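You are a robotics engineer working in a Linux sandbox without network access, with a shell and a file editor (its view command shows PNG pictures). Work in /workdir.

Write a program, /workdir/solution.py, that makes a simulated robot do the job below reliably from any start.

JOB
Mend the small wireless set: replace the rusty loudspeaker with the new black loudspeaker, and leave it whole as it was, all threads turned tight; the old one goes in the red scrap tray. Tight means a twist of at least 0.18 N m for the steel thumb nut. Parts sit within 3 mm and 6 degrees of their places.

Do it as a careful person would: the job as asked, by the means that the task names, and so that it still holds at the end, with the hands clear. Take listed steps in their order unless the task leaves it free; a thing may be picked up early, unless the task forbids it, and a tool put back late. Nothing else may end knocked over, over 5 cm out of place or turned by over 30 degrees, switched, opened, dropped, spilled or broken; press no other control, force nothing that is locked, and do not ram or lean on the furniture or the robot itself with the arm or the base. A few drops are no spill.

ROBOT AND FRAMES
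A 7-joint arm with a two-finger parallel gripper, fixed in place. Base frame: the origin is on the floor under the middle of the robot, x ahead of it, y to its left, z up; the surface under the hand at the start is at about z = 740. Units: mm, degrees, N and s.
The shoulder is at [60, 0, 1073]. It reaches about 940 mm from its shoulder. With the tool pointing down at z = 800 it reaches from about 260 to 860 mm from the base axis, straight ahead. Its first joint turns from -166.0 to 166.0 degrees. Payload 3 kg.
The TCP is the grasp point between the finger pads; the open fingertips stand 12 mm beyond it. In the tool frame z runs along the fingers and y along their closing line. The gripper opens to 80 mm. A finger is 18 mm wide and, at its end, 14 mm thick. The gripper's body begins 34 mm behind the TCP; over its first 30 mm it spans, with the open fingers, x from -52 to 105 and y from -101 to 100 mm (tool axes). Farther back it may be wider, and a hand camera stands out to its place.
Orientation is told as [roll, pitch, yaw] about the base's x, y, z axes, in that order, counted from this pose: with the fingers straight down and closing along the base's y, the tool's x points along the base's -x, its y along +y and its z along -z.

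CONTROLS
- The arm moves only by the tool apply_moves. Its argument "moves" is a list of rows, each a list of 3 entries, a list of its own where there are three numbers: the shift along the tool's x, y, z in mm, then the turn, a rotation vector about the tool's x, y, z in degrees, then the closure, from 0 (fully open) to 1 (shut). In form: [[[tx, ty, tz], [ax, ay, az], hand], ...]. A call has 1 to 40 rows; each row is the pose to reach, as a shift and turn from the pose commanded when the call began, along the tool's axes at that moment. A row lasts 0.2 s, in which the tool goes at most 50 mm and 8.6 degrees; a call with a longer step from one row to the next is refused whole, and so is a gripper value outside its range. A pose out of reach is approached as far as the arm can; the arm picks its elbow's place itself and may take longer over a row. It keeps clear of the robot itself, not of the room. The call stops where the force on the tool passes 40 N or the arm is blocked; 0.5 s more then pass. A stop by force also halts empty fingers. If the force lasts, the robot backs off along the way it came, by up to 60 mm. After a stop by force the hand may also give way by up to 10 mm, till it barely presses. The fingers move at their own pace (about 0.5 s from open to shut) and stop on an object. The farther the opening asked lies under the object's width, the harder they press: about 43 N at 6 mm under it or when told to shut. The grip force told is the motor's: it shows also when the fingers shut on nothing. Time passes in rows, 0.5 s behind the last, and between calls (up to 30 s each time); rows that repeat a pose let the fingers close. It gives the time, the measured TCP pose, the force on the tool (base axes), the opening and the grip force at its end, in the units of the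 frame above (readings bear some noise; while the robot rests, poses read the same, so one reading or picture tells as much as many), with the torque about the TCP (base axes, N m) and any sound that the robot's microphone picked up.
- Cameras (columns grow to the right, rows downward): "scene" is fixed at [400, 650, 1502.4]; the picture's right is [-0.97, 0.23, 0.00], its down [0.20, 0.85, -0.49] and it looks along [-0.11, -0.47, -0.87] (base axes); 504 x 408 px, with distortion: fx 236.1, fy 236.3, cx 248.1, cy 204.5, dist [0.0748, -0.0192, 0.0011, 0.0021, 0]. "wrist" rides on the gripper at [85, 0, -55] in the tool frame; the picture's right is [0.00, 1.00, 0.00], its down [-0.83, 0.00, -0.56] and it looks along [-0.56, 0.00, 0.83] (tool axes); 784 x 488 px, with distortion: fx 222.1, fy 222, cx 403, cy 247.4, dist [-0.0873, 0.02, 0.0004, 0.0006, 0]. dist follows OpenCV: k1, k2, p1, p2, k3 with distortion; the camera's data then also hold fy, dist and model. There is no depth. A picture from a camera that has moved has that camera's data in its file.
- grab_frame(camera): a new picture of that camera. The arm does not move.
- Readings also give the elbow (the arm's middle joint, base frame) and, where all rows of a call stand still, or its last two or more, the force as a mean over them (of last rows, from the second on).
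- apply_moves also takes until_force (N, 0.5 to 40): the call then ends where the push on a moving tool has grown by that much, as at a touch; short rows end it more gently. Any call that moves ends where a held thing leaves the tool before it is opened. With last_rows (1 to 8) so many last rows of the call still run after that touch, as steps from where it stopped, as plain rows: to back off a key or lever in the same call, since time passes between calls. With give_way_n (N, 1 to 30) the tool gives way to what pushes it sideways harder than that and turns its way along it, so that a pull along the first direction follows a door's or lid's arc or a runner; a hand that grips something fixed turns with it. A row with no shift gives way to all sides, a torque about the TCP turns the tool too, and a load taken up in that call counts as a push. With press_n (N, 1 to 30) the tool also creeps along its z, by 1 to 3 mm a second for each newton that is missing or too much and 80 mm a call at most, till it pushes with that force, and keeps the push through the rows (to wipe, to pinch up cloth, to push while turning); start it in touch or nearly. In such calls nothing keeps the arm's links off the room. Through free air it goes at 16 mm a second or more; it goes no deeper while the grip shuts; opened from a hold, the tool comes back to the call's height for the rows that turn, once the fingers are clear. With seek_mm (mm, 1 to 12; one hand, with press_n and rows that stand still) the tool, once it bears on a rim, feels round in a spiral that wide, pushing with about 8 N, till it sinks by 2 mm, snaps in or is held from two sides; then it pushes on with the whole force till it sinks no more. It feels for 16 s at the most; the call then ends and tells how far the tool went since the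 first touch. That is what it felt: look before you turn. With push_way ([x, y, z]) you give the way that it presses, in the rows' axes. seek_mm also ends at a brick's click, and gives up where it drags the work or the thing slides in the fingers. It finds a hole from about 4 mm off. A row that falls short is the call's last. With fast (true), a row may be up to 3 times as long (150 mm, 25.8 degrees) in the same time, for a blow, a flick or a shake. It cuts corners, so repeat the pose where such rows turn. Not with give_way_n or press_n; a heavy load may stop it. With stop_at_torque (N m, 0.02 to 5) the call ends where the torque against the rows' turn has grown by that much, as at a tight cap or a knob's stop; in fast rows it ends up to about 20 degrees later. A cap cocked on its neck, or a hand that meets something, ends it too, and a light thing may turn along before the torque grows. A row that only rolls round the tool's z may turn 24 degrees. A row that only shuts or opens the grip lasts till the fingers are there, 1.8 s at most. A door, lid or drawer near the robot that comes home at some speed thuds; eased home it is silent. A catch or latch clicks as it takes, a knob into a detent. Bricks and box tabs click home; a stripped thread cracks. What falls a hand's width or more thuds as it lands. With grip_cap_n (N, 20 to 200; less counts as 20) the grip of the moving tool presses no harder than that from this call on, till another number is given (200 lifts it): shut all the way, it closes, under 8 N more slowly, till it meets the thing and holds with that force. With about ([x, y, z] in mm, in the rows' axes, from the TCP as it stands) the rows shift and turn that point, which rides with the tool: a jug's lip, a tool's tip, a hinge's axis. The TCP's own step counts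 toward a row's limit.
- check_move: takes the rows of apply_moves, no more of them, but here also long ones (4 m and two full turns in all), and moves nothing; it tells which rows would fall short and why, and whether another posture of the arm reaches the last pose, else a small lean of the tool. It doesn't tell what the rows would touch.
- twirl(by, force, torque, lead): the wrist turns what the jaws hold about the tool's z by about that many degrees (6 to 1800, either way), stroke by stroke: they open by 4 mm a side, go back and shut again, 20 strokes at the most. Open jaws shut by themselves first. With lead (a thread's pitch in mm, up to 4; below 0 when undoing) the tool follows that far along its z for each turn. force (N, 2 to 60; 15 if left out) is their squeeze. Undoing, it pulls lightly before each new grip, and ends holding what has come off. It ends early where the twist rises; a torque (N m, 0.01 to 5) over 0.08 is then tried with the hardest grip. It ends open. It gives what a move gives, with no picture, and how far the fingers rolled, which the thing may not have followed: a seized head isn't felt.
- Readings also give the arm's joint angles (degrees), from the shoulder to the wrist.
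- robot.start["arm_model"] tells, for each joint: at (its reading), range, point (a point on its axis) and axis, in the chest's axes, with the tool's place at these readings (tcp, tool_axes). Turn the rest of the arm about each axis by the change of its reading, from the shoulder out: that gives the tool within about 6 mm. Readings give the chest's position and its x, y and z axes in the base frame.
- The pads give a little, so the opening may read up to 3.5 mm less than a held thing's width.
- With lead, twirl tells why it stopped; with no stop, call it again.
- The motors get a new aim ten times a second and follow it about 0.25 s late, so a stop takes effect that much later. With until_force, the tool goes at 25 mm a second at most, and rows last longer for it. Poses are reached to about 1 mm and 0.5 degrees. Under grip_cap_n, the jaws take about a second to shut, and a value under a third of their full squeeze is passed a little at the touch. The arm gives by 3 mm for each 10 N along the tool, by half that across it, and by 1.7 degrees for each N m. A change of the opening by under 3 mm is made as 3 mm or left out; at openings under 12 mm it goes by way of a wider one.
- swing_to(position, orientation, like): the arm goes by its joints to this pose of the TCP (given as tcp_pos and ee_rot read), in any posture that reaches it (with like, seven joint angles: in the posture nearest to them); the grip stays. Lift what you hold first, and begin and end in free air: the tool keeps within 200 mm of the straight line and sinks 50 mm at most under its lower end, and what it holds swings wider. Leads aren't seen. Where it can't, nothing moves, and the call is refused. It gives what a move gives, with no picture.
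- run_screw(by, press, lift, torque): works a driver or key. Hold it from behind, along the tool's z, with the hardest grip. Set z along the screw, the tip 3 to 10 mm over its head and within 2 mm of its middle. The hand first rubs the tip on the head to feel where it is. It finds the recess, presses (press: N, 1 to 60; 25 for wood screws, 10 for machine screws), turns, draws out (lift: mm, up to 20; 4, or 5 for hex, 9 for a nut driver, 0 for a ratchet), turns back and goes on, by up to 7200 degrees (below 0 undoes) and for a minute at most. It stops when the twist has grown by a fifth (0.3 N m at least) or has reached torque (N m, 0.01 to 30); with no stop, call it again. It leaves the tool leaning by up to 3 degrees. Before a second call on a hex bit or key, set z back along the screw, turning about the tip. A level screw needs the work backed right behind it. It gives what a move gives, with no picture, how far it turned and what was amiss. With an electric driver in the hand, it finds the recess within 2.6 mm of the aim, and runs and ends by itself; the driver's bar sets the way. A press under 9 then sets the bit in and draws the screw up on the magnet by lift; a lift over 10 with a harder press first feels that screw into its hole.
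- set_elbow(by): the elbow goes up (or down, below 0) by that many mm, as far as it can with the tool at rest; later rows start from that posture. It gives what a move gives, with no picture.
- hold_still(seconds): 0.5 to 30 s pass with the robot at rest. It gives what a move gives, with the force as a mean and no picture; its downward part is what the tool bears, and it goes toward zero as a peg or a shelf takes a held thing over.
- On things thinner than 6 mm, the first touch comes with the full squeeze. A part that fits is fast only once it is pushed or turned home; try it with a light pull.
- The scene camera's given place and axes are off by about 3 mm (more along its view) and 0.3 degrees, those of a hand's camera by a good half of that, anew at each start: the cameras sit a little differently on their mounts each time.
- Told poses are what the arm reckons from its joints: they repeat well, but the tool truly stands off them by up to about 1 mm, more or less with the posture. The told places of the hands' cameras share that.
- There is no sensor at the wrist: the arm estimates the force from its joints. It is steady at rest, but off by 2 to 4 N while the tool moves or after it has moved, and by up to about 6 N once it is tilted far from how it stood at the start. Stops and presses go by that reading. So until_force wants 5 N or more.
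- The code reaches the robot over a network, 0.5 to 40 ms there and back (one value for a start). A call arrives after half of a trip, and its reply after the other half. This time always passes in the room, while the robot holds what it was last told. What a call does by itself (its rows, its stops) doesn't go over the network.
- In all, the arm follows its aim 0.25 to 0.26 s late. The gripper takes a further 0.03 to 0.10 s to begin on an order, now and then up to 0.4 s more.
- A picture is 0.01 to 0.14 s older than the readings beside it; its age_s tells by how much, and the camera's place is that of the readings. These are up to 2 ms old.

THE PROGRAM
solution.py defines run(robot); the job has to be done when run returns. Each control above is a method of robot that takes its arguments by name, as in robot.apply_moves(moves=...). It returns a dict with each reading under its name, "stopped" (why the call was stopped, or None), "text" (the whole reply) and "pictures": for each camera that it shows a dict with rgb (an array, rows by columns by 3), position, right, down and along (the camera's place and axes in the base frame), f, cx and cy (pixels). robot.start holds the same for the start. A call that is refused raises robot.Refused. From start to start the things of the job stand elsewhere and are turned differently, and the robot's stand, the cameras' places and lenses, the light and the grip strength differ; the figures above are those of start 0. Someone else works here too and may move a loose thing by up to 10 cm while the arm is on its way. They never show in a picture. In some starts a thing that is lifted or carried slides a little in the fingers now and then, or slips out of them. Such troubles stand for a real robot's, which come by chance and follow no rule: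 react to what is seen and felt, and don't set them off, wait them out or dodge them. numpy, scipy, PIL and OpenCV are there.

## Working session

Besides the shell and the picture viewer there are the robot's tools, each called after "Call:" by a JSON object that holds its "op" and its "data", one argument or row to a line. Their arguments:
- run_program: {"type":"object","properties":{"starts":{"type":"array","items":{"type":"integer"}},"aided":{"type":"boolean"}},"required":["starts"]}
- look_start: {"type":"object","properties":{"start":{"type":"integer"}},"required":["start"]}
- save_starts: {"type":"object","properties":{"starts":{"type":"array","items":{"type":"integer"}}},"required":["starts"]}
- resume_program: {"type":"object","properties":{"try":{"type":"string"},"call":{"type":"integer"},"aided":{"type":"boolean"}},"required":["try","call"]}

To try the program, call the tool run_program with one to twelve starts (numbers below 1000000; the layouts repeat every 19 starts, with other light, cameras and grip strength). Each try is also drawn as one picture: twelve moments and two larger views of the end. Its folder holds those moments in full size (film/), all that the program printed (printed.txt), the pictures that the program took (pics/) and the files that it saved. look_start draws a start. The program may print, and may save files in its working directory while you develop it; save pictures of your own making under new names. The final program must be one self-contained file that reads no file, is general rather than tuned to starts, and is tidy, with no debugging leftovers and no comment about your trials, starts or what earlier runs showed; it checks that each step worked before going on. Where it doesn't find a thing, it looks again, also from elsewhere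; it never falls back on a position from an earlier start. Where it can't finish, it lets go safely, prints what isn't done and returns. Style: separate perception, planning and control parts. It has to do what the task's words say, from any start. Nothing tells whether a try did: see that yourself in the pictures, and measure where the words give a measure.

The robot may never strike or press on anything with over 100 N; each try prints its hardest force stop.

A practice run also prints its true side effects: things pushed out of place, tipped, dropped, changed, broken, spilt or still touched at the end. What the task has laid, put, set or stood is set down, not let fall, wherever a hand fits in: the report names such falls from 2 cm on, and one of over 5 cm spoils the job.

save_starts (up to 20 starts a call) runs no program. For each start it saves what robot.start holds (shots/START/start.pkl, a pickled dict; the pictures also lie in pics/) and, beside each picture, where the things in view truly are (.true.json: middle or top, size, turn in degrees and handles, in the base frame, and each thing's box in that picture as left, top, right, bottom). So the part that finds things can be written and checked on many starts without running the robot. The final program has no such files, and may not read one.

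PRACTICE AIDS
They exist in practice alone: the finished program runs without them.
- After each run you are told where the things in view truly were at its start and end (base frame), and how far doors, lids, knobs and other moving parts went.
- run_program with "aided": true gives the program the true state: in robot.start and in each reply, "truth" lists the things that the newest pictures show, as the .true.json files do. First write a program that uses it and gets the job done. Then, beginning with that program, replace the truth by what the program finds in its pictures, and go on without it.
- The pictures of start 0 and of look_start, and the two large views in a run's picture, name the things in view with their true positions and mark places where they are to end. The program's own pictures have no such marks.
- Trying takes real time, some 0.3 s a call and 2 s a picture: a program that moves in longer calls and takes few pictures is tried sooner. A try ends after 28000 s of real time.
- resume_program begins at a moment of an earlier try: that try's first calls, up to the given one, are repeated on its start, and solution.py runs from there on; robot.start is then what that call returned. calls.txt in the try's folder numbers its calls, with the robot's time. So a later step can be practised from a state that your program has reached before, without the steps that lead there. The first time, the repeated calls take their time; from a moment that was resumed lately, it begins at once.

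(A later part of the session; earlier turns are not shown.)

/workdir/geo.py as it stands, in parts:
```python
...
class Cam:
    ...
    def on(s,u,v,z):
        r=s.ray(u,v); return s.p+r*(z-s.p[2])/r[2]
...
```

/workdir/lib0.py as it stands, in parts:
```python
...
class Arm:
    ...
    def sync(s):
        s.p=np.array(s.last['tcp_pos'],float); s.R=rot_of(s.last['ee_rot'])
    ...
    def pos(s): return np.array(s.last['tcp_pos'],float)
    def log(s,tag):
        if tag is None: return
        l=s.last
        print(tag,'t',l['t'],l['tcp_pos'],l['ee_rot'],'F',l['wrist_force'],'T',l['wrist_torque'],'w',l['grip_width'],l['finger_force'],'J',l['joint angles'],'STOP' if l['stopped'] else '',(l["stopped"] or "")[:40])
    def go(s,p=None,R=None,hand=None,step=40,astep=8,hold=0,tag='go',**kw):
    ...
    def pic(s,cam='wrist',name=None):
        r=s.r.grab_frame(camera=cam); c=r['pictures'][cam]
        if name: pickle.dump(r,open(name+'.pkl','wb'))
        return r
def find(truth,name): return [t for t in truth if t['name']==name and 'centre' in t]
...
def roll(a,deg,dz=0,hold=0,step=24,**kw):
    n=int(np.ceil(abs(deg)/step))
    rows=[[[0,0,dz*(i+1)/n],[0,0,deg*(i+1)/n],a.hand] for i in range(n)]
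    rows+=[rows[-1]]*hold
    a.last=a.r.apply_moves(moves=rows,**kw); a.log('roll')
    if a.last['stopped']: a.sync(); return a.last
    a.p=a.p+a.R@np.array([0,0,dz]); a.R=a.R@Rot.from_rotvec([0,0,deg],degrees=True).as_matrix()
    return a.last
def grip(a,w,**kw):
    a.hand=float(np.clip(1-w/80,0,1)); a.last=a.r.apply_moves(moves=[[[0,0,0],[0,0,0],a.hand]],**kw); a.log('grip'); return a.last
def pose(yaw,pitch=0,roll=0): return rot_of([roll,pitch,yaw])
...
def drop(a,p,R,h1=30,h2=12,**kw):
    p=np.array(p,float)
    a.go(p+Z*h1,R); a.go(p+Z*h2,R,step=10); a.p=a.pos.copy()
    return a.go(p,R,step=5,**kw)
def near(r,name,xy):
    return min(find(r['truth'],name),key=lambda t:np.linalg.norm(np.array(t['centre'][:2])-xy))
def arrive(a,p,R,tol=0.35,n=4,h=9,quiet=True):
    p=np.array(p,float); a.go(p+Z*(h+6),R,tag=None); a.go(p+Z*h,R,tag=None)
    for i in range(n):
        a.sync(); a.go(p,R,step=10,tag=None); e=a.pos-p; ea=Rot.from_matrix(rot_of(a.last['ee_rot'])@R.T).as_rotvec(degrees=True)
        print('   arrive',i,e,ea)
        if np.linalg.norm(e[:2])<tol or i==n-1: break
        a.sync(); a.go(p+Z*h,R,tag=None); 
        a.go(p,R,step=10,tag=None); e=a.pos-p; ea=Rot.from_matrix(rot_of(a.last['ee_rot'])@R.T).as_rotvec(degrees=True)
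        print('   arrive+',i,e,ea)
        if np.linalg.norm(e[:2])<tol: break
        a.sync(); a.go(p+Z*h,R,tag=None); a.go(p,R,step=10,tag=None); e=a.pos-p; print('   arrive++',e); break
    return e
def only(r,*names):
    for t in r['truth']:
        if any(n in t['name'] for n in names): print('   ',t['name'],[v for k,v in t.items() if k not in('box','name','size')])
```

View /workdir/v/a.png

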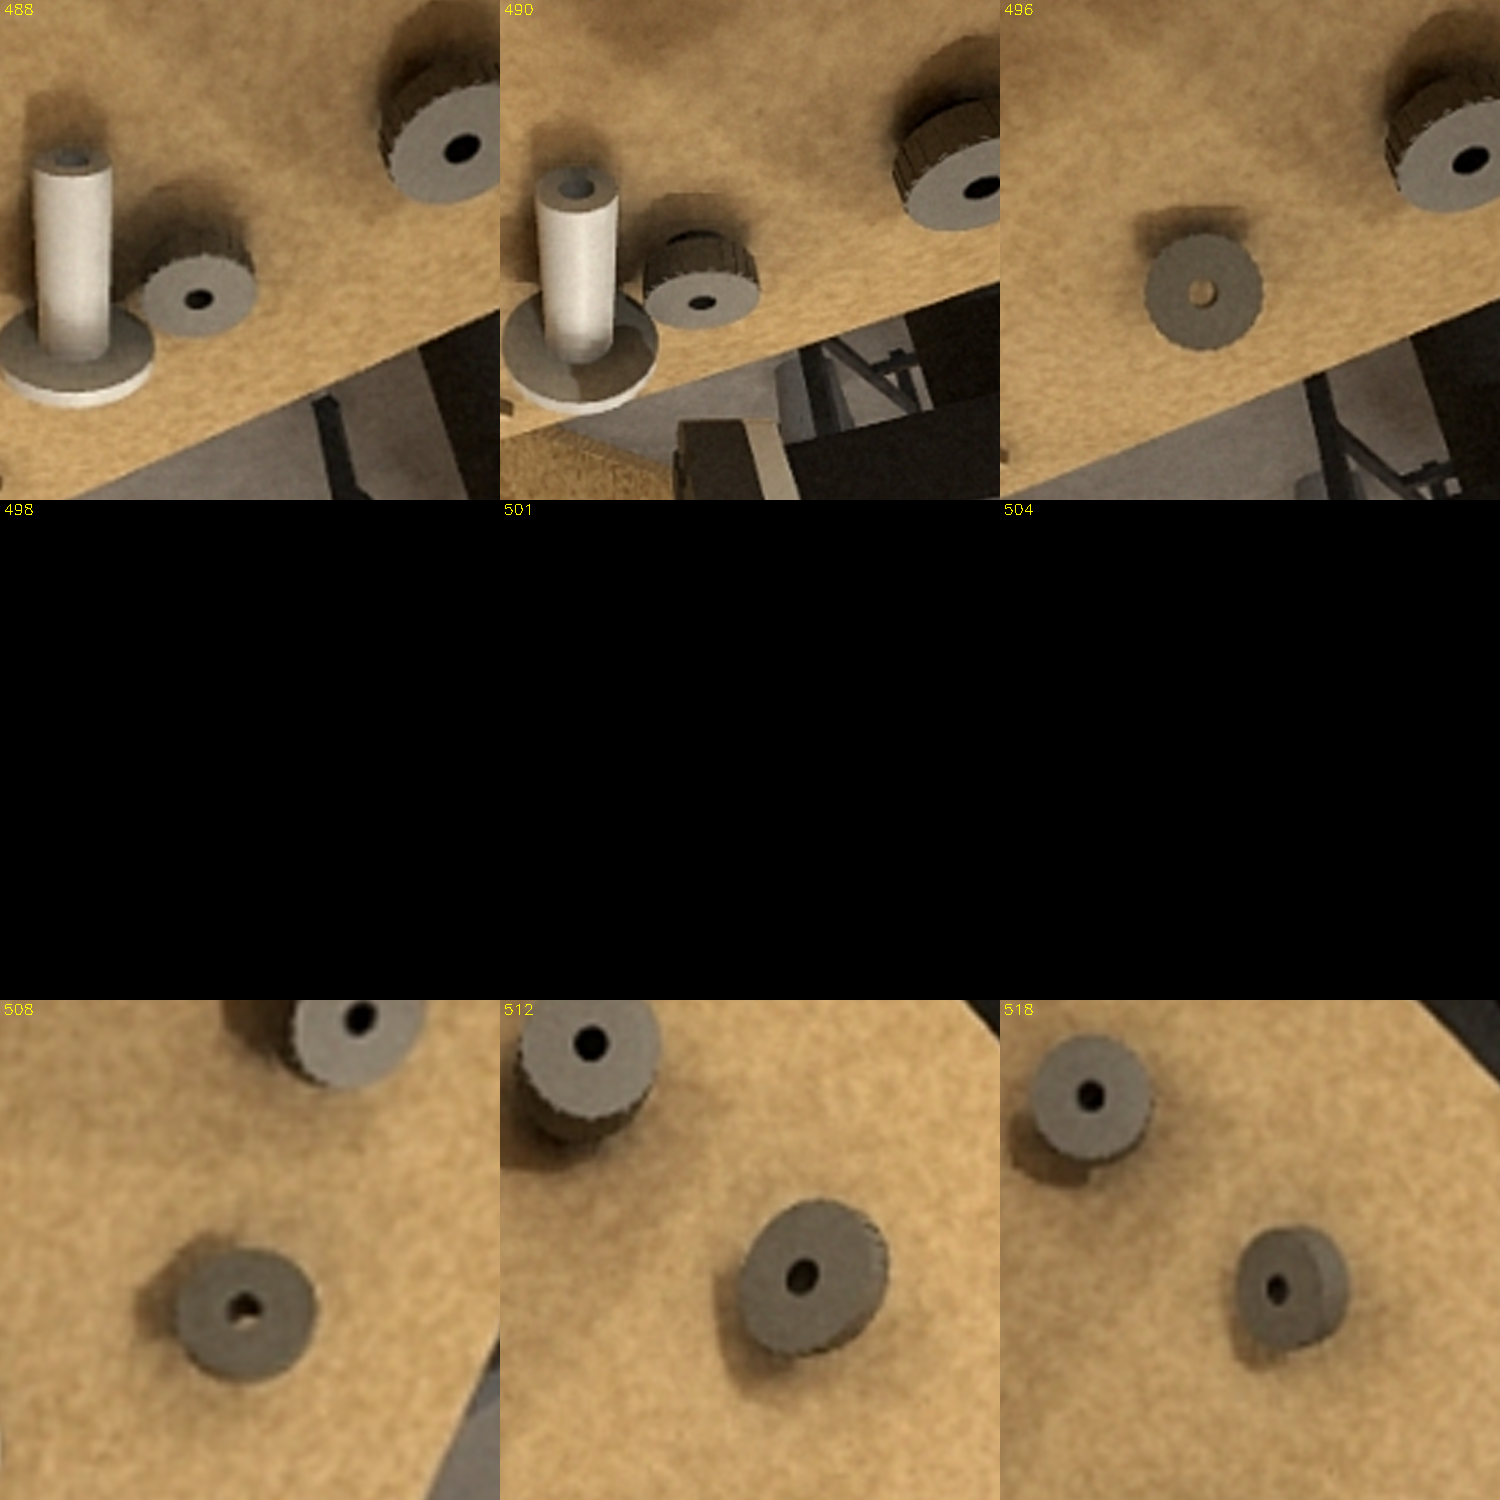

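```bash
cd /workdir; tail -1 runs/013_start14/calls.txt; python3 -c "
from geo import *
c=Cam('runs/013_start14/pics/518_wrist.png')
print(c.on(1203-784,1210-976,748),c.on(1175-784,1238-976,759))
"
cat >> lib0.py <<'EOF'
def probe(a,p,R,offs,depth=7,F=7,tag='PROBE'):
    for dx,dy in offs:
        q=p+[dx,dy,0]
        arrive(a,q+Z*3,R); o=a.pos-p
        r=a.go(q-Z*depth,R,step=3,until_force=F,tag=None)
        print(tag,dx,dy,o,a.pos-p,bool(r['stopped']),r['wrist_force'],r['wrist_torque'],r['grip_width'])
        a.go(a.p+Z*14,tag=None)
EOF
sed -i "s/        print('   arrive',i,e,ea)//; s/        print('   arrive+',i,e,ea)//; s/print('   arrive++',e); //" lib0.py
cat > ex2.py <<'EOF'
def run(robot):
    a=Arm(robot); a.hand=1-30/80
    Y=np.radians(-81); U=np.array([np.cos(Y),np.sin(Y)]); C=np.array([656.8,-211.8])
    a.last=robot.set_elbow(by=200); print(a.last['text'][:300]); a.log('elbow'); a.sync()
    d=np.array([-1,0.02]); h=np.degrees(np.arctan2(d[1],d[0]))
    R=pose(h-180,-20); g=np.array([*(np.array([585,70])+d*15.5),749.7]); G=np.array([0,0,4.5])
    a.go(g+Z*100-R@G,R,hand=1-30/80); only(a.pic(),'clamp')
    drop(a,g+Z*1.5-R@G,R,until_force=6); grip(a,0); a.go(a.p+Z*80); only(a.pic(),'clamp')
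    R=pose(30,66); g=np.array([590,80,790.]); a.go(g+Z*60-R@G,R); only(a.pic(),'clamp')
    a.go(g+Z*5-R@G,R); r=a.go(g-Z*15-R@G,R,step=5,until_force=5); only(a.pic(),'clamp')
    grip(a,50); a.go(a.p+Z*60); only(a.pic(),'clamp'); a.go(a.p+Z*80); a.go(R=pose(44,24))
    r=a.pic(); only(r,'clamp')
    S,yaw,rl,spot=C+72*U,44,-8,[590,80]
    if near(r,'white speaker clamp',spot)['tilt']<5:
        R=pose(yaw,24,0); L=11; G=np.array([2.5,0,12.])+R.T@Z*L/2
        g=np.array([*near(r,'white speaker clamp',spot)['centre'][:2],788-L/2]); a.go(g+Z*130-R@G,R,hand=1-30/80); a.go(g+Z*50-R@G,R); r=a.pic(); only(r,'clamp')
        drop(a,g-R@G,R,until_force=6); grip(a,0); a.go(a.p+Z*140); only(a.pic(),'clamp')
        g=np.array([*S,856+48-L/2]); p=g-R@G
        a.go(p+Z*25,R); only(a.pic(),'clamp'); print('aim',p)
        arrive(a,p+Z*3,R)
        r=a.go(p-Z*10,R,step=3,until_force=8)
        if r['stopped']:
            r=robot.apply_moves(moves=[[[0,0,0],[0,0,0],1.0]]*3,press_n=8,seek_mm=4,push_way=list(a.R.T@-Z)); a.last=r; print(r['text']); a.sync()
        a.go(p-Z*88,R,step=10,until_force=8); only(a.pic(),'clamp','cabinet')
        grip(a,28); a.go(a.p+Z*110,step=20); only(a.pic(),'clamp','cabinet')
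    R=pose(90); P=np.array([541,231,765.])
    a.go([*a.p[:2],930]); a.go(P+Z*165,R,hand=1-22/80); a.go(P+Z*70,R); r=a.pic(); only(r,'shelf')
    t=find(r['truth'],'plywood shelf')[0]; P[:2]=t['centre'][:2]; R=pose(t['yaw']+180)
    drop(a,P,R,until_force=6); grip(a,0); a.go(P+Z*150,step=25); only(a.pic(),'shelf')
    R=pose(99); p=np.array([*C,856+25.])
    a.go(p+Z*35,R); only(a.pic(),'shelf','cabinet'); a.go(p+Z*8,R); a.pic()
    probe(a,p,R,[(0,0),(-2,0),(2,0),(0,-2),(0,2),(-3,0),(3,0)]); only(a.pic(),'shelf','cabinet')
    arrive(a,p+Z*3,R); r=a.go(p-Z*10,R,step=3,until_force=8)
    if r['stopped']:
        r=robot.apply_moves(moves=[[[0,0,0],[0,0,0],1.0]]*3,press_n=8,seek_mm=4); a.last=r; print(r['text']); a.sync()
    a.go([*C,823],R,step=8,until_force=8); only(a.pic(),'shelf','cabinet','battery','module')
    grip(a,22); a.go(a.p+Z*100); only(a.pic(),'shelf','cabinet','battery','module')
    R=pose(9); P=np.array([659,-453,759.])
    a.go(P+Z*170,R,hand=1-40/80); a.go(P+Z*70,R); r=a.pic(); only(r,'cover')
    t=find(r['truth'],'midget back cover')[0]; P[:2]=t['centre'][:2]; R=pose(t['yaw']+90)
    drop(a,P,R,until_force=6); grip(a,0); a.go(P+Z*150,step=25); only(a.pic(),'cover')
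    R=pose(9); p=np.array([*C,856+19.])
    a.go(p+Z*35,R); only(a.pic(),'cover','cabinet'); a.go(p+Z*8,R); a.pic()
    probe(a,p,R,[(0,0),(-2,0),(2,0),(0,-2),(0,2),(-3,0),(3,0)]); only(a.pic(),'cover','cabinet')
    arrive(a,p+Z*3,R); r=a.go(p-Z*10,R,step=3,until_force=8)
    if r['stopped']:
        r=robot.apply_moves(moves=[[[0,0,0],[0,0,0],1.0]]*3,press_n=8,seek_mm=4); a.last=r; print(r['text']); a.sync()
    a.go([*C,850],R,step=5,until_force=8); only(a.pic(),'cover','cabinet')
    grip(a,40); a.go(a.p+Z*80); only(a.pic(),'cover','cabinet','nut')
EOF
cat lib0.py ex2.py > solution.py
```

```text
481 652.9 s grab_frame
[561.76  70.58 748.  ] [608.46  68.56 759.  ]
```

Call:
{"op": "resume_program", "data": {
  "try": "013_start14",
  "call": 481,
  "aided": true
}}

```text
start 14: the program ran to its end; ended at 819 s after 182 calls; force stops 0; side effects: none; picture: runs/014_start14/film.png
truly, at the start (base frame, mm): midget radio cabinet middle [654.0, -214.0, 798.0], turned -81.0 degrees; new black loudspeaker middle [707.0, 63.0, 764.0], turned -76.0 degrees; midget back cover middle [661.0, -213.0, 848.0], turned -81.0 degrees; steel thumb nut middle [649.0, -142.0, 848.0], turned -81.0 degrees; steel thumb nut middle [672.0, -284.0, 848.0], turned -81.0 degrees; red scrap tray top [926.0, 112.0, 744.0], turned 90.0 degrees
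truly, at the end (base frame, mm): midget radio cabinet middle [650.0, -213.0, 798.0], turned -81.0 degrees; white speaker clamp middle [617.0, 84.0, 753.0], turned -98.0 degrees; plywood shelf middle [657.0, -212.0, 816.0], turned -81.0 degrees; blue battery pack middle [614.0, -218.0, 814.0], turned -81.0 degrees; midget back cover middle [655.0, -211.0, 868.0], turned -71.0 degrees; steel thumb nut middle [519.0, -30.0, 747.0], turned 179.0 degrees; steel thumb nut middle [516.0, 31.0, 751.0], turned -108.0 degrees; rusty loudspeaker middle [904.0, 105.0, 780.0], turned -52.0 degrees; radio leaflet middle [1047.0, -221.0, 873.0], turned -90.0 degrees
0.01] w 20.8 44.5 J [-19.6, 28.4, 0.2, 108.4, -0.7, 43.4, -27.9]  
PROBE 0 0 [ 0.2 -0.2  2.7] [ 0.3 -0.1 -0.6] True [0.4, 0.4, -0.1] [-0.1, 0.06, -0.11] 20.8
PROBE -2 0 [-2.2  0.4  3.5] [-2.3  0.3 -0.5] True [0.7, 0.4, -0.1] [0.01, 0.02, 0.08] 20.8
PROBE 2 0 [2.  0.  2.3] [ 2.3  0.1 -0.6] True [-1.0, 0.5, -1.3] [-0.03, -0.22, -0.04] 20.8
PROBE 0 -2 [-0.2 -1.9  3.2] [ 0.  -1.8 -0.5] True [1.2, -1.8, -1.4] [0.38, 0.3, 0.07] 20.8
PROBE 0 2 [0.  2.5 3.3] [ 0.   2.5 -0.7] True [1.6, -1.7, -0.5] [0.13, 0.27, -0.06] 20.8
PROBE -3 0 [-3.5 -0.4  1.8] [-3.3 -0.4 -0.7] True [-1.8, -0.8, 1.4] [0.27, -0.06, 0.13] 20.8
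PROBE 3 0 [2.8 0.2 3.8] [ 3.2  0.1 -0.8] True [0.9, -0.7, -2.1] [0.14, -0.01, 0.03] 20.7
    midget radio cabinet [[650.0, -213.0, 798.0], -81.0, 0, [740.0, 856.0]]
    midget back cover [[659.0, -212.0, 881.0], -76.0, 1, [869.0, 894.0]]
go t 799.5 [656.8, -211.5, 874.2] [-0.3, -0.2, 9.0] F [0.5, 1.8, -1.0] T [-0.24, -0.03, 0.01] w 20.7 45.1 J [-19.3, 28.9, -0.2, 108.9, -0.2, 41.9, -28.3] STOP stopped in row 4: the force on the tool 
t: 816.6
tcp_pos: [656.3, -212.2, 873.0]
ee_rot: [-0.1, -0.4, 9.3]
wrist_force: [0.7, -3.3, 7.2]
mean force: [0.38, -0.39, 5.36]
wrist_torque: [0.18, -0.05, 0.01]
grip_width: 20.5
finger_force: 44.9
joint angles: [-19.6, 29.0, 0.0, 109.0, 0.2, 41.6, -29.1]
elbow: [271.9, -76.1, 1309.0]
joints allow a turn about the tool's z of: [180.0, -210.0]
the tool went since the first touch: [-0.4, -0.5, -1.2]
chest position: [-0.0, -0.0, 1073.0]
chest axes: [[1.0, 0.0, 0.0002], [0.0, 1.0, 0.0], [-0.0002, 0.0, 1.0]]
go t 817.6 [655.8, -211.4, 873.0] [-0.1, 0.1, 8.8] F [1.3, -1.7, -0.4] T [0.18, 0.03, 0.12] w 20.5 45.3 J [-19.3, 29.0, -0.2, 108.8, 0.0, 42.2, -28.3] STOP stopped in row 2: the force on the tool 
    midget radio cabinet [[650.0, -213.0, 798.0], -81.0, 0, [740.0, 856.0]]
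    midget back cover [[656.0, -211.0, 868.0], -71.0, 0, [856.0, 880.0]]
grip t 818.4 [655.5, -211.1, 873.0] [0.0, 0.0, 8.7] F [2.1, -1.8, 0.8] T [0.0, 0.15, 0.05] w 40.4 0.2 J [-19.3, 28.9, -0.2, 108.9, 0.1, 42.1, -28.3]  
go t 819.3 [654.6, -210.2, 951.8] [0.0, 0.1, 8.8] F [0.0, -1.6, -2.0] T [0.19, 0.05, -0.11] w 40.5 0.1 J [-19.2, 21.5, -0.3, 107.5, 0.0, 51.1, -28.2]  
    midget radio cabinet [[650.0, -213.0, 798.0], -81.0, 0, [740.0, 856.0]]
    midget back cover [[655.0, -211.0, 868.0], -71.0, 0, [856.0, 879.0]]
    steel thumb nut [[519.0, -30.0, 747.0], 179.0, 0, [740.0, 755.0]]
    steel thumb nut [[516.0, 31.0, 751.0], -108.0, 48, [733.0, 768.0]]
```

```bash
cd /workdir; cat runs/014_start14/printed.txt | sed 's/ T \[[^]]*\]//' | cut -c1-400
```

```text
t: 654.7
tcp_pos: [592.5, 73.5, 927.3]
ee_rot: [0.1, 23.7, 43.8]
wrist_force: [-0.2, -2.8, -2.8]
wrist_torque: [0.24, 0.0, -0.03]
grip_width: 0.0
finger_force: 34.1
joint angles: [-1.7, 20.3, 14.5, 111.8, -17.9, 70.4, -21.7]
elbow: [245.3, 15.1, 1342.0]
out of reach, approached as far as the arm can
elbow t 654.7 [592.5, 73.5, 927.3] [0.1, 23.7, 43.8] F [-0.2, -2.8, -2.8] w 0.0 34.1 J [-1.7, 20.3, 14.5, 111.8, -17.9, 70.4, -21.7]  
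go t 656.8 [567.5, 69.9, 854.2] [0.1, -20.0, -1.5] F [1.7, -1.0, -1.3] w 30.0 0.2 J [11.2, 15.0, -7.6, 145.4, -29.1, -0.2, 34.8]  
    white speaker clamp [[617.0, 84.0, 753.0], -98.0, 103, [722.0, 785.0]]
    white speaker clamp [[646.0, -140.0, 778.0], -79.0, 0, [754.0, 802.0]]
go t 657.8 [567.9, 70.4, 785.2] [-0.1, -19.8, -1.2] F [2.2, -0.7, -2.8] w 30.0 0.1 J [20.1, 28.1, -16.6, 141.9, -30.0, -10.1, 38.4]  
go t 658.7 [568.1, 69.4, 767.2] [-0.1, -19.8, -1.2] F [1.2, 0.2, -3.0] w 30.0 0.2 J [21.2, 31.6, -17.6, 140.8, -29.1, -12.5, 38.4]  
go t 659.8 [567.2, 70.8, 755.9] [-0.1, -19.8, -1.2] F [2.5, -0.2, -1.4] w 30.0 0.0 J [22.1, 33.8, -18.1, 140.1, -28.2, -13.9, 38.5]  
grip t 660.7 [567.1, 70.8, 755.8] [-0.1, -19.8, -1.2] F [2.4, -0.2, -1.4] w 0.0 34.5 J [22.1, 33.8, -18.1, 140.1, -28.2, -13.9, 38.5]  
go t 661.8 [567.4, 71.1, 835.6] [-0.2, -19.8, -1.1] F [1.6, -0.6, -1.8] w 0.0 34.4 J [14.5, 18.3, -10.9, 144.6, -29.8, -2.6, 35.9]  
    white speaker clamp [[617.0, 84.0, 753.0], -98.0, 103, [722.0, 785.0]]
    white speaker clamp [[646.0, -140.0, 778.0], -79.0, 0, [754.0, 802.0]]
go t 664.9 [593.3, 82.8, 852.0] [0.8, 66.3, 30.9] F [-0.4, -1.4, -1.8] w 0.0 34.6 J [9.5, 60.9, 9.4, 62.9, -21.2, 122.3, -10.8]  
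    white speaker clamp [[617.0, 84.0, 753.0], -98.0, 103, [722.0, 785.0]]
    white speaker clamp [[646.0, -140.0, 778.0], -79.0, 0, [754.0, 802.0]]
go t 665.9 [593.5, 82.8, 796.9] [0.6, 66.3, 30.6] F [-1.0, -2.9, -1.4] w 0.0 34.8 J [10.1, 67.6, 8.6, 58.9, -21.2, 119.6, -10.3]  
go t 667.2 [593.1, 82.5, 776.8] [0.6, 66.3, 30.7] F [-2.2, -1.5, -1.3] w 0.0 34.9 J [10.4, 70.2, 8.3, 57.0, -21.2, 118.8, -10.3]  
    white speaker clamp [[617.0, 84.0, 753.0], -98.0, 103, [722.0, 785.0]]
    white speaker clamp [[646.0, -140.0, 778.0], -79.0, 0, [754.0, 802.0]]
grip t 668.3 [593.1, 82.5, 777.0] [0.6, 66.3, 30.7] F [-2.2, -1.5, -1.3] w 49.8 0.0 J [10.3, 70.2, 8.3, 57.0, -21.2, 118.7, -10.3]  
go t 669.2 [593.2, 83.0, 837.2] [0.8, 66.2, 30.8] F [-1.3, -1.9, -1.4] w 49.8 0.0 J [10.0, 62.4, 8.6, 62.3, -20.8, 121.3, -10.9]  
    white speaker clamp [[617.0, 84.0, 753.0], -98.0, 103, [722.0, 785.0]]
    white speaker clamp [[646.0, -140.0, 778.0], -79.0, 0, [754.0, 802.0]]
go t 670.2 [592.8, 82.7, 917.1] [0.7, 66.1, 30.8] F [-1.7, -2.6, -1.1] w 49.8 0.0 J [10.0, 54.4, 8.7, 64.6, -20.7, 126.6, -12.5]  
go t 671.9 [592.7, 82.4, 916.7] [0.2, 24.4, 43.9] F [-1.8, -2.2, -0.6] w 49.8 0.1 J [-4.2, 22.4, 18.3, 110.9, -19.6, 70.8, -19.5]  
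    white speaker clamp [[617.0, 84.0, 753.0], -98.0, 103, [722.0, 785.0]]
    white speaker clamp [[646.0, -140.0, 778.0], -79.0, 0, [754.0, 802.0]]
go t 672.7 [592.9, 82.4, 930.3] [0.3, 24.3, 43.9] F [-3.3, -1.2, -2.7] w 49.8 0.1 J [-4.3, 21.2, 18.4, 110.4, -19.0, 72.3, -20.1]  
go t 674.6 [541.6, 231.2, 929.9] [0.0, 0.1, 89.9] F [-0.1, -2.6, -2.1] w 21.8 0.1 J [-5.8, 10.7, 31.5, 129.6, -8.5, 41.5, -58.2]  
go t 675.7 [541.0, 232.3, 835.2] [0.0, 0.0, 89.8] F [-0.6, -1.3, -2.1] w 21.8 0.0 J [-1.2, 23.2, 25.5, 129.9, -19.6, 30.5, -50.3]  
    plywood shelf [[541.0, 231.0, 757.0], -90.0, 0, [740.0, 774.0]]
go t 676.5 [540.2, 232.0, 795.2] [0.0, 0.0, 89.8] F [1.1, -2.0, -1.7] w 21.8 0.0 J [1.5, 28.7, 21.9, 128.8, -23.8, 26.3, -47.3]  
go t 677.4 [540.9, 231.5, 777.1] [0.0, 0.0, 89.7] F [1.1, -2.3, -2.0] w 21.8 0.1 J [2.8, 31.3, 20.2, 128.0, -25.5, 24.5, -46.1]  
go t 678.5 [540.1, 231.3, 765.6] [0.0, 0.0, 89.8] F [0.8, -0.1, -0.6] w 21.8 0.1 J [3.6, 32.9, 19.1, 127.5, -26.6, 23.4, -45.3]  
grip t 679.4 [540.0, 231.3, 765.7] [0.0, 0.0, 89.8] F [0.3, -0.2, 1.1] w 9.6 45.4 J [3.6, 32.9, 19.1, 127.5, -26.6, 23.3, -45.3]  
go t 681.1 [540.7, 231.2, 915.1] [0.1, 0.0, 89.7] F [0.9, -0.1, -5.7] w 9.6 45.4 J [-5.5, 12.4, 31.1, 130.1, -10.0, 39.7, -57.0]  
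    plywood shelf [[540.0, 231.0, 907.0], -90.0, 0, [890.0, 924.0]]
go t 684.1 [656.6, -212.9, 915.8] [0.4, -0.1, 98.6] F [0.6, -1.2, -5.1] w 9.6 44.8 J [-35.1, 26.2, 16.8, 107.5, -10.1, 48.1, -111.7]  
    midget radio cabinet [[650.0, -213.0, 798.0], -81.0, 0, [740.0, 856.0]]
    plywood shelf [[656.0, -213.0, 907.0], -81.0, 0, [889.0, 925.0]]
go t 684.8 [656.4, -211.7, 888.8] [0.3, 0.1, 99.1] F [1.5, -1.3, -4.4] w 9.6 45.1 J [-34.6, 28.7, 16.2, 108.1, -11.2, 44.9, -111.3]  
PROBE 0 0 [0.4 0.7 2.7] [ 0.2 -0.1 -7.7] False [0.2, -1.3, -2.1] [0.16, -0.13, 0.07] 9.3
PROBE -2 0 [-2.  -0.7  7.8] [-1.8 -0.4  7.7] True [-0.6, -0.6, -0.4] [0.32, 0.04, -0.02] 9.3
PROBE 2 0 [ 2.  -0.1  3.1] [ 2.   0.1 -7. ] False [0.4, 0.0, -3.2] [0.01, 0.01, 0.13] 9.3
PROBE 0 -2 [-0.2 -3.1  7.5] [-0.2 -3.   7.5] True [0.4, 0.5, 0.7] [-0.13, 0.0, -0.03] 9.3
PROBE 0 2 [0.2 2.  7.2] [0.1 2.2 7.3] True [0.8, -0.3, 0.4] [0.14, 0.3, -0.01] 9.3
PROBE -3 0 [-3.1  0.2  7.1] [-2.9  0.1  7.1] True [-1.3, -1.6, -1.2] [-0.09, -0.01, -0.18] 9.3
PROBE 3 0 [3.6 0.6 6.9] [3.1 0.  6.1] True [-0.7, -0.4, -1.4] [0.22, 0.24, -0.18] 9.5
    midget radio cabinet [[650.0, -213.0, 798.0], -81.0, 0, [740.0, 856.0]]
    plywood shelf [[659.0, -211.0, 886.0], -81.0, 1, [867.0, 905.0]]
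go t 732.8 [656.7, -211.5, 869.2] [-0.1, -0.2, 98.9] F [4.0, -0.5, -2.3] w 9.3 44.4 J [-34.2, 30.6, 15.6, 108.4, -11.3, 42.5, -111.2]  
go t 735.4 [656.9, -212.5, 830.4] [-0.3, -0.6, 98.9] F [3.6, -1.9, -4.0] w 9.3 45.1 J [-33.8, 34.9, 14.7, 108.0, -12.4, 38.7, -110.8] STOP stopped in row 7: the force on the tool 
    midget radio cabinet [[650.0, -213.0, 798.0], -81.0, 0, [740.0, 856.0]]
    plywood shelf [[656.0, -212.0, 816.0], -81.0, 3, [795.0, 838.0]]
    blue battery pack [[613.0, -218.0, 814.0], -81.0, 3, [803.0, 825.0]]
    red wireless module [[698.0, -205.0, 814.0], -81.0, 3, [804.0, 825.0]]
grip t 736.3 [656.4, -211.3, 830.6] [0.2, -0.5, 98.9] F [0.8, -1.3, -3.0] w 22.4 0.0 J [-33.4, 34.9, 14.5, 107.8, -12.6, 39.3, -110.4]  
go t 737.5 [656.5, -210.8, 930.0] [0.3, -0.5, 98.9] F [-0.3, -0.4, -1.9] w 22.4 0.1 J [-35.3, 24.8, 17.1, 107.3, -8.9, 49.7, -112.7]  
    midget radio cabinet [[650.0, -213.0, 798.0], -81.0, 0, [740.0, 856.0]]
    plywood shelf [[656.0, -212.0, 816.0], -81.0, 3, [795.0, 838.0]]
    blue battery pack [[614.0, -218.0, 814.0], -81.0, 3, [803.0, 825.0]]
    red wireless module [[698.0, -205.0, 815.0], -81.0, 3, [804.0, 825.0]]
go t 740.4 [658.0, -451.5, 930.5] [-0.2, 0.6, 8.8] F [-0.1, -1.3, 0.8] w 40.4 0.1 J [-35.0, 45.3, -2.8, 71.5, 1.6, 63.6, -46.5]  
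go t 741.7 [658.2, -451.6, 829.9] [-0.3, 0.6, 9.0] F [0.9, -1.6, -2.2] w 40.4 0.1 J [-35.1, 53.4, -2.6, 72.5, 1.8, 54.4, -46.7]  
    midget back cover [[659.0, -453.0, 751.0], -81.0, 0, [740.0, 763.0]]
go t 742.6 [658.3, -452.7, 789.9] [-0.3, 0.6, 9.0] F [0.4, -2.0, -0.5] w 40.4 0.0 J [-35.3, 57.7, -2.5, 70.9, 1.9, 51.6, -46.8]  
go t 743.5 [658.1, -452.3, 772.8] [-0.3, 0.6, 9.0] F [0.4, 0.2, -1.8] w 40.4 0.1 J [-35.3, 59.7, -2.4, 70.0, 1.9, 50.5, -46.8]  
go t 744.6 [658.3, -453.5, 758.7] [-0.3, 0.6, 9.0] F [1.5, -0.8, -0.6] w 40.4 0.0 J [-35.4, 61.6, -2.4, 68.7, 1.9, 50.0, -46.8]  
grip t 745.6 [658.3, -453.5, 758.6] [-0.3, 0.6, 9.0] F [1.6, -1.1, -0.4] w 20.9 44.7 J [-35.4, 61.6, -2.3, 68.7, 1.9, 50.0, -46.8]  
go t 747.4 [659.2, -452.3, 908.1] [-0.3, 0.6, 9.0] F [2.4, -0.4, -1.4] w 20.9 45.1 J [-35.1, 47.0, -2.7, 71.8, 1.5, 61.4, -46.7]  
    midget back cover [[660.0, -452.0, 901.0], -81.0, 0, [889.0, 913.0]]
go t 749.4 [657.5, -211.0, 908.6] [-0.3, 0.4, 9.0] F [1.5, -0.6, -3.6] w 20.8 45.2 J [-19.5, 25.8, 0.2, 107.9, -0.7, 46.5, -27.9]  
    midget radio cabinet [[650.0, -213.0, 798.0], -81.0, 0, [740.0, 856.0]]
    midget back cover [[658.0, -211.0, 902.0], -76.0, 0, [890.0, 914.0]]
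go t 750.3 [656.9, -210.9, 880.8] [-0.2, 0.4, 9.0] F [0.4, -0.7, -3.8] w 20.8 44.5 J [-19.6, 28.4, 0.2, 108.4, -0.7, 43.4, -27.9]  
PROBE 0 0 [ 0.2 -0.2  2.7] [ 0.3 -0.1 -0.6] True [0.4, 0.4, -0.1] [-0.1, 0.06, -0.11] 20.8
PROBE -2 0 [-2.2  0.4  3.5] [-2.3  0.3 -0.5] True [0.7, 0.4, -0.1] [0.01, 0.02, 0.08] 20.8
PROBE 2 0 [2.  0.  2.3] [ 2.3  0.1 -0.6] True [-1.0, 0.5, -1.3] [-0.03, -0.22, -0.04] 20.8
PROBE 0 -2 [-0.2 -1.9  3.2] [ 0.  -1.8 -0.5] True [1.2, -1.8, -1.4] [0.38, 0.3, 0.07] 20.8
PROBE 0 2 [0.  2.5 3.3] [ 0.   2.5 -0.7] True [1.6, -1.7, -0.5] [0.13, 0.27, -0.06] 20.8
PROBE -3 0 [-3.5 -0.4  1.8] [-3.3 -0.4 -0.7] True [-1.8, -0.8, 1.4] [0.27, -0.06, 0.13] 20.8
PROBE 3 0 [2.8 0.2 3.8] [ 3.2  0.1 -0.8] True [0.9, -0.7, -2.1] [0.14, -0.01, 0.03] 20.7
    midget radio cabinet [[650.0, -213.0, 798.0], -81.0, 0, [740.0, 856.0]]
    midget back cover [[659.0, -212.0, 881.0], -76.0, 1, [869.0, 894.0]]
go t 799.5 [656.8, -211.5, 874.2] [-0.3, -0.2, 9.0] F [0.5, 1.8, -1.0] w 20.7 45.1 J [-19.3, 28.9, -0.2, 108.9, -0.2, 41.9, -28.3] STOP stopped in row 4: the force on the tool 
t: 816.6
tcp_pos: [656.3, -212.2, 873.0]
ee_rot: [-0.1, -0.4, 9.3]
wrist_force: [0.7, -3.3, 7.2]
mean force: [0.38, -0.39, 5.36]
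wrist_torque: [0.18, -0.05, 0.01]
grip_width: 20.5
finger_force: 44.9
joint angles: [-19.6, 29.0, 0.0, 109.0, 0.2, 41.6, -29.1]
elbow: [271.9, -76.1, 1309.0]
joints allow a turn about the tool's z of: [180.0, -210.0]
the tool went since the first touch: [-0.4, -0.5, -1.2]
chest position: [-0.0, -0.0, 1073.0]
chest axes: [[1.0, 0.0, 0.0002], [0.0, 1.0, 0.0], [-0.0002, 0.0, 1.0]]
go t 817.6 [655.8, -211.4, 873.0] [-0.1, 0.1, 8.8] F [1.3, -1.7, -0.4] w 20.5 45.3 J [-19.3, 29.0, -0.2, 108.8, 0.0, 42.2, -28.3] STOP stopped in row 2: the force on the tool 
    midget radio cabinet [[650.0, -213.0, 798.0], -81.0, 0, [740.0, 856.0]]
    midget back cover [[656.0, -211.0, 868.0], -71.0, 0, [856.0, 880.0]]
grip t 818.4 [655.5, -211.1, 873.0] [0.0, 0.0, 8.7] F [2.1, -1.8, 0.8] w 40.4 0.2 J [-19.3, 28.9, -0.2, 108.9, 0.1, 42.1, -28.3]  
go t 819.3 [654.6, -210.2, 951.8] [0.0, 0.1, 8.8] F [0.0, -1.6, -2.0] w 40.5 0.1 J [-19.2, 21.5, -0.3, 107.5, 0.0, 51.1, -28.2]  
    midget radio cabinet [[650.0, -213.0, 798.0], -81.0, 0, [740.0, 856.0]]
    midget back cover [[655.0, -211.0, 868.0], -71.0, 0, [856.0, 879.0]]
    steel thumb nut [[519.0, -30.0, 747.0], 179.0, 0, [740.0, 755.0]]
    steel thumb nut [[516.0, 31.0, 751.0], -108.0, 48, [733.0, 768.0]]
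```

```bash
cd /workdir; tail -1 runs/014_start14/calls.txt
cat > ex2.py <<'EOF'
def run(robot):
    a=Arm(robot); a.hand=1-40/80
    Y=np.radians(-81); U=np.array([np.cos(Y),np.sin(Y)]); C=np.array([656.8,-211.8])
    R=pose(19); P=np.array([655.3,-211,875.]); drop(a,P,R,until_force=6); grip(a,0); a.go(a.p+Z*15)
    for k in range(4):
        t=find(a.pic()['truth'],'midget back cover')[0]; print(t)
        yaw=a.last['ee_rot'][2]+(-80.7-t['yaw'])+(0,0.6,-0.6,0)[k]; R=pose(yaw); p=np.array([*(C+a.pos[:2]-t['centre'][:2]),875.]) if k==0 else p
        arrive(a,p+Z*3,R); r=a.go(p-Z*8,R,step=3,until_force=8)
        if not r['stopped']: break
        a.go(p+Z*15)
    a.go([*p[:2],850],R,step=5,until_force=8); only(a.pic(),'cover','cabinet')
    grip(a,40); a.go(a.p+Z*80); r=a.pic(); only(r,'cover','cabinet','nut')
    S=C-72*U
    R=pose(90); P=np.array([519,-30,756.]); a.go(P+Z*170,R,hand=1-44/80); a.go(P+Z*60,R); r=a.pic(); only(r,'nut')
    P[:2]=near(r,'steel thumb nut',P[:2])['centre'][:2]
    drop(a,P,R,until_force=6); grip(a,0); a.go(P+Z*150); only(a.pic(),'nut')
    R=pose(150); p=np.array([*S,856+16.]); a.go(p+Z*30,R); only(a.pic(),'nut','cover')
    probe(a,p,R,[(0,0),(-1,0),(1,0),(0,-1),(0,1),(-2,0),(2,0),(0,-2),(0,2)],depth=6); only(a.pic(),'nut','cover')
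    arrive(a,p+Z*3,R); r=a.go(p-Z*16,R,step=3,until_force=8); only(a.pic(),'nut','cover')
    print(r["joints allow a turn about the tool's z of"])
    for k in range(12):
        r=roll(a,240,dz=0.67,stop_at_torque=0.2,grip_cap_n=25); only(r,'nut','cabinet')
        if r['stopped']:
            print(r['stopped']); a.last=robot.hold_still(seconds=0.5); a.log('still'); grip(a,36);  a.last=robot.hold_still(seconds=0.5); a.log('still'); break
        grip(a,36); roll(a,-240); grip(a,0)
    only(a.pic(),'nut','cover','cabinet')
EOF
cat lib0.py ex2.py > solution.py
```

```text
663 819.3 s grab_frame
```

Call:
{"op": "resume_program", "data": {
  "try": "014_start14",
  "call": 663,
  "aided": true
}}

```text
start 14: the program ran to its end; ended at 916 s after 131 calls; force stops 0; side effects: none; picture: runs/015_start14/film.png
truly, at the start (base frame, mm): midget radio cabinet middle [654.0, -214.0, 798.0], turned -81.0 degrees; new black loudspeaker middle [707.0, 63.0, 764.0], turned -76.0 degrees; midget back cover middle [661.0, -213.0, 848.0], turned -81.0 degrees; steel thumb nut middle [649.0, -142.0, 848.0], turned -81.0 degrees; steel thumb nut middle [672.0, -284.0, 848.0], turned -81.0 degrees; red scrap tray top [926.0, 112.0, 744.0], turned 90.0 degrees
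truly, at the end (base frame, mm): midget radio cabinet middle [649.0, -213.0, 798.0], turned -81.0 degrees; white speaker clamp middle [617.0, 84.0, 753.0], turned -98.0 degrees; midget back cover middle [657.0, -210.0, 848.0], turned -81.0 degrees; steel thumb nut middle [645.0, -141.0, 852.0], turned 108.0 degrees; steel thumb nut middle [516.0, 31.0, 751.0], turned -108.0 degrees; radio leaflet middle [1047.0, -221.0, 873.0], turned -90.0 degrees
, -0.4] T [0.09, -0.11, 0.07] w 24.5 44.9 J [-28.7, 26.9, 15.5, 116.0, -11.4, 38.3, -155.5] STOP stopped in row 7: the force on the tool 
    midget back cover [[657.0, -210.0, 848.0], -81.0, 0, [836.0, 860.0]]
    steel thumb nut [[645.0, -140.0, 854.0], -130.0, 0, [846.0, 861.0]]
    steel thumb nut [[516.0, 31.0, 751.0], -108.0, 48, [733.0, 768.0]]
[320.0, -80.0]
roll t 903.9 [645.7, -140.5, 861.1] [0.1, -0.1, -90.7] F [2.1, 0.4, -2.1] T [0.14, -0.02, -0.01] w 24.8 27.9 J [11.6, 28.9, -25.6, 115.5, 19.0, 39.6, 64.6]  
    midget radio cabinet [[649.0, -213.0, 798.0], -81.0, 0, [740.0, 856.0]]
    steel thumb nut [[645.0, -140.0, 853.0], -11.0, 0, [845.0, 860.0]]
    steel thumb nut [[516.0, 31.0, 751.0], -108.0, 48, [733.0, 768.0]]
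grip t 904.8 [644.5, -141.0, 861.2] [0.1, -0.1, -90.2] F [-0.2, -0.5, -1.5] T [0.09, 0.0, -0.01] w 35.8 0.0 J [11.5, 28.7, -25.6, 115.7, 18.9, 39.5, 64.1]  
roll t 907.4 [645.2, -140.8, 861.5] [0.3, 0.0, 150.0] F [-0.1, 0.0, -1.6] T [0.07, -0.05, -0.01] w 35.8 0.1 J [-30.1, 27.3, 17.0, 115.7, -12.8, 38.9, -154.9]  
grip t 908.7 [645.0, -140.1, 861.2] [0.3, -0.1, 149.8] F [-2.5, 1.4, -0.6] T [0.18, -0.17, -0.12] w 24.8 21.9 J [-30.0, 27.3, 16.9, 115.7, -12.7, 39.0, -154.7]  
roll t 912.7 [645.1, -140.5, 860.4] [0.1, 0.1, -89.5] F [0.9, -0.6, -0.5] T [0.17, 0.09, -0.01] w 24.8 22.5 J [11.9, 29.0, -26.0, 115.5, 19.6, 39.7, 62.9] STOP stopped in row 10: the torque grew by th
    midget radio cabinet [[649.0, -213.0, 798.0], -81.0, 0, [740.0, 856.0]]
    steel thumb nut [[645.0, -141.0, 852.0], 108.0, 0, [845.0, 860.0]]
    steel thumb nut [[516.0, 31.0, 751.0], -108.0, 48, [733.0, 768.0]]
stopped in row 10: the torque grew by the amount asked; the commanded pose is now the measured one
still t 913.7 [645.1, -140.5, 860.4] [0.1, 0.1, -89.4] F [0.6, -1.2, -0.5] T [0.16, 0.08, -0.01] w 24.8 22.0 J [11.9, 29.0, -26.0, 115.5, 19.6, 39.6, 62.9]  
grip t 914.6 [645.1, -140.5, 860.4] [0.1, 0.1, -89.4] F [1.0, -1.2, -0.5] T [0.17, 0.1, 0.01] w 35.8 0.0 J [11.9, 29.0, -26.0, 115.5, 19.6, 39.6, 62.9]  
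still t 915.7 [645.1, -140.5, 860.4] [0.1, 0.1, -89.4] F [0.9, -1.3, -0.5] T [0.17, 0.1, 0.01] w 35.8 0.1 J [11.9, 29.0, -26.0, 115.5, 19.6, 39.6, 62.9]  
    midget radio cabinet [[649.0, -213.0, 798.0], -81.0, 0, [740.0, 856.0]]
    midget back cover [[657.0, -210.0, 848.0], -81.0, 0, [836.0, 860.0]]
    steel thumb nut [[645.0, -141.0, 852.0], 108.0, 0, [845.0, 860.0]]
    steel thumb nut [[516.0, 31.0, 751.0], -108.0, 48, [733.0, 768.0]]
```

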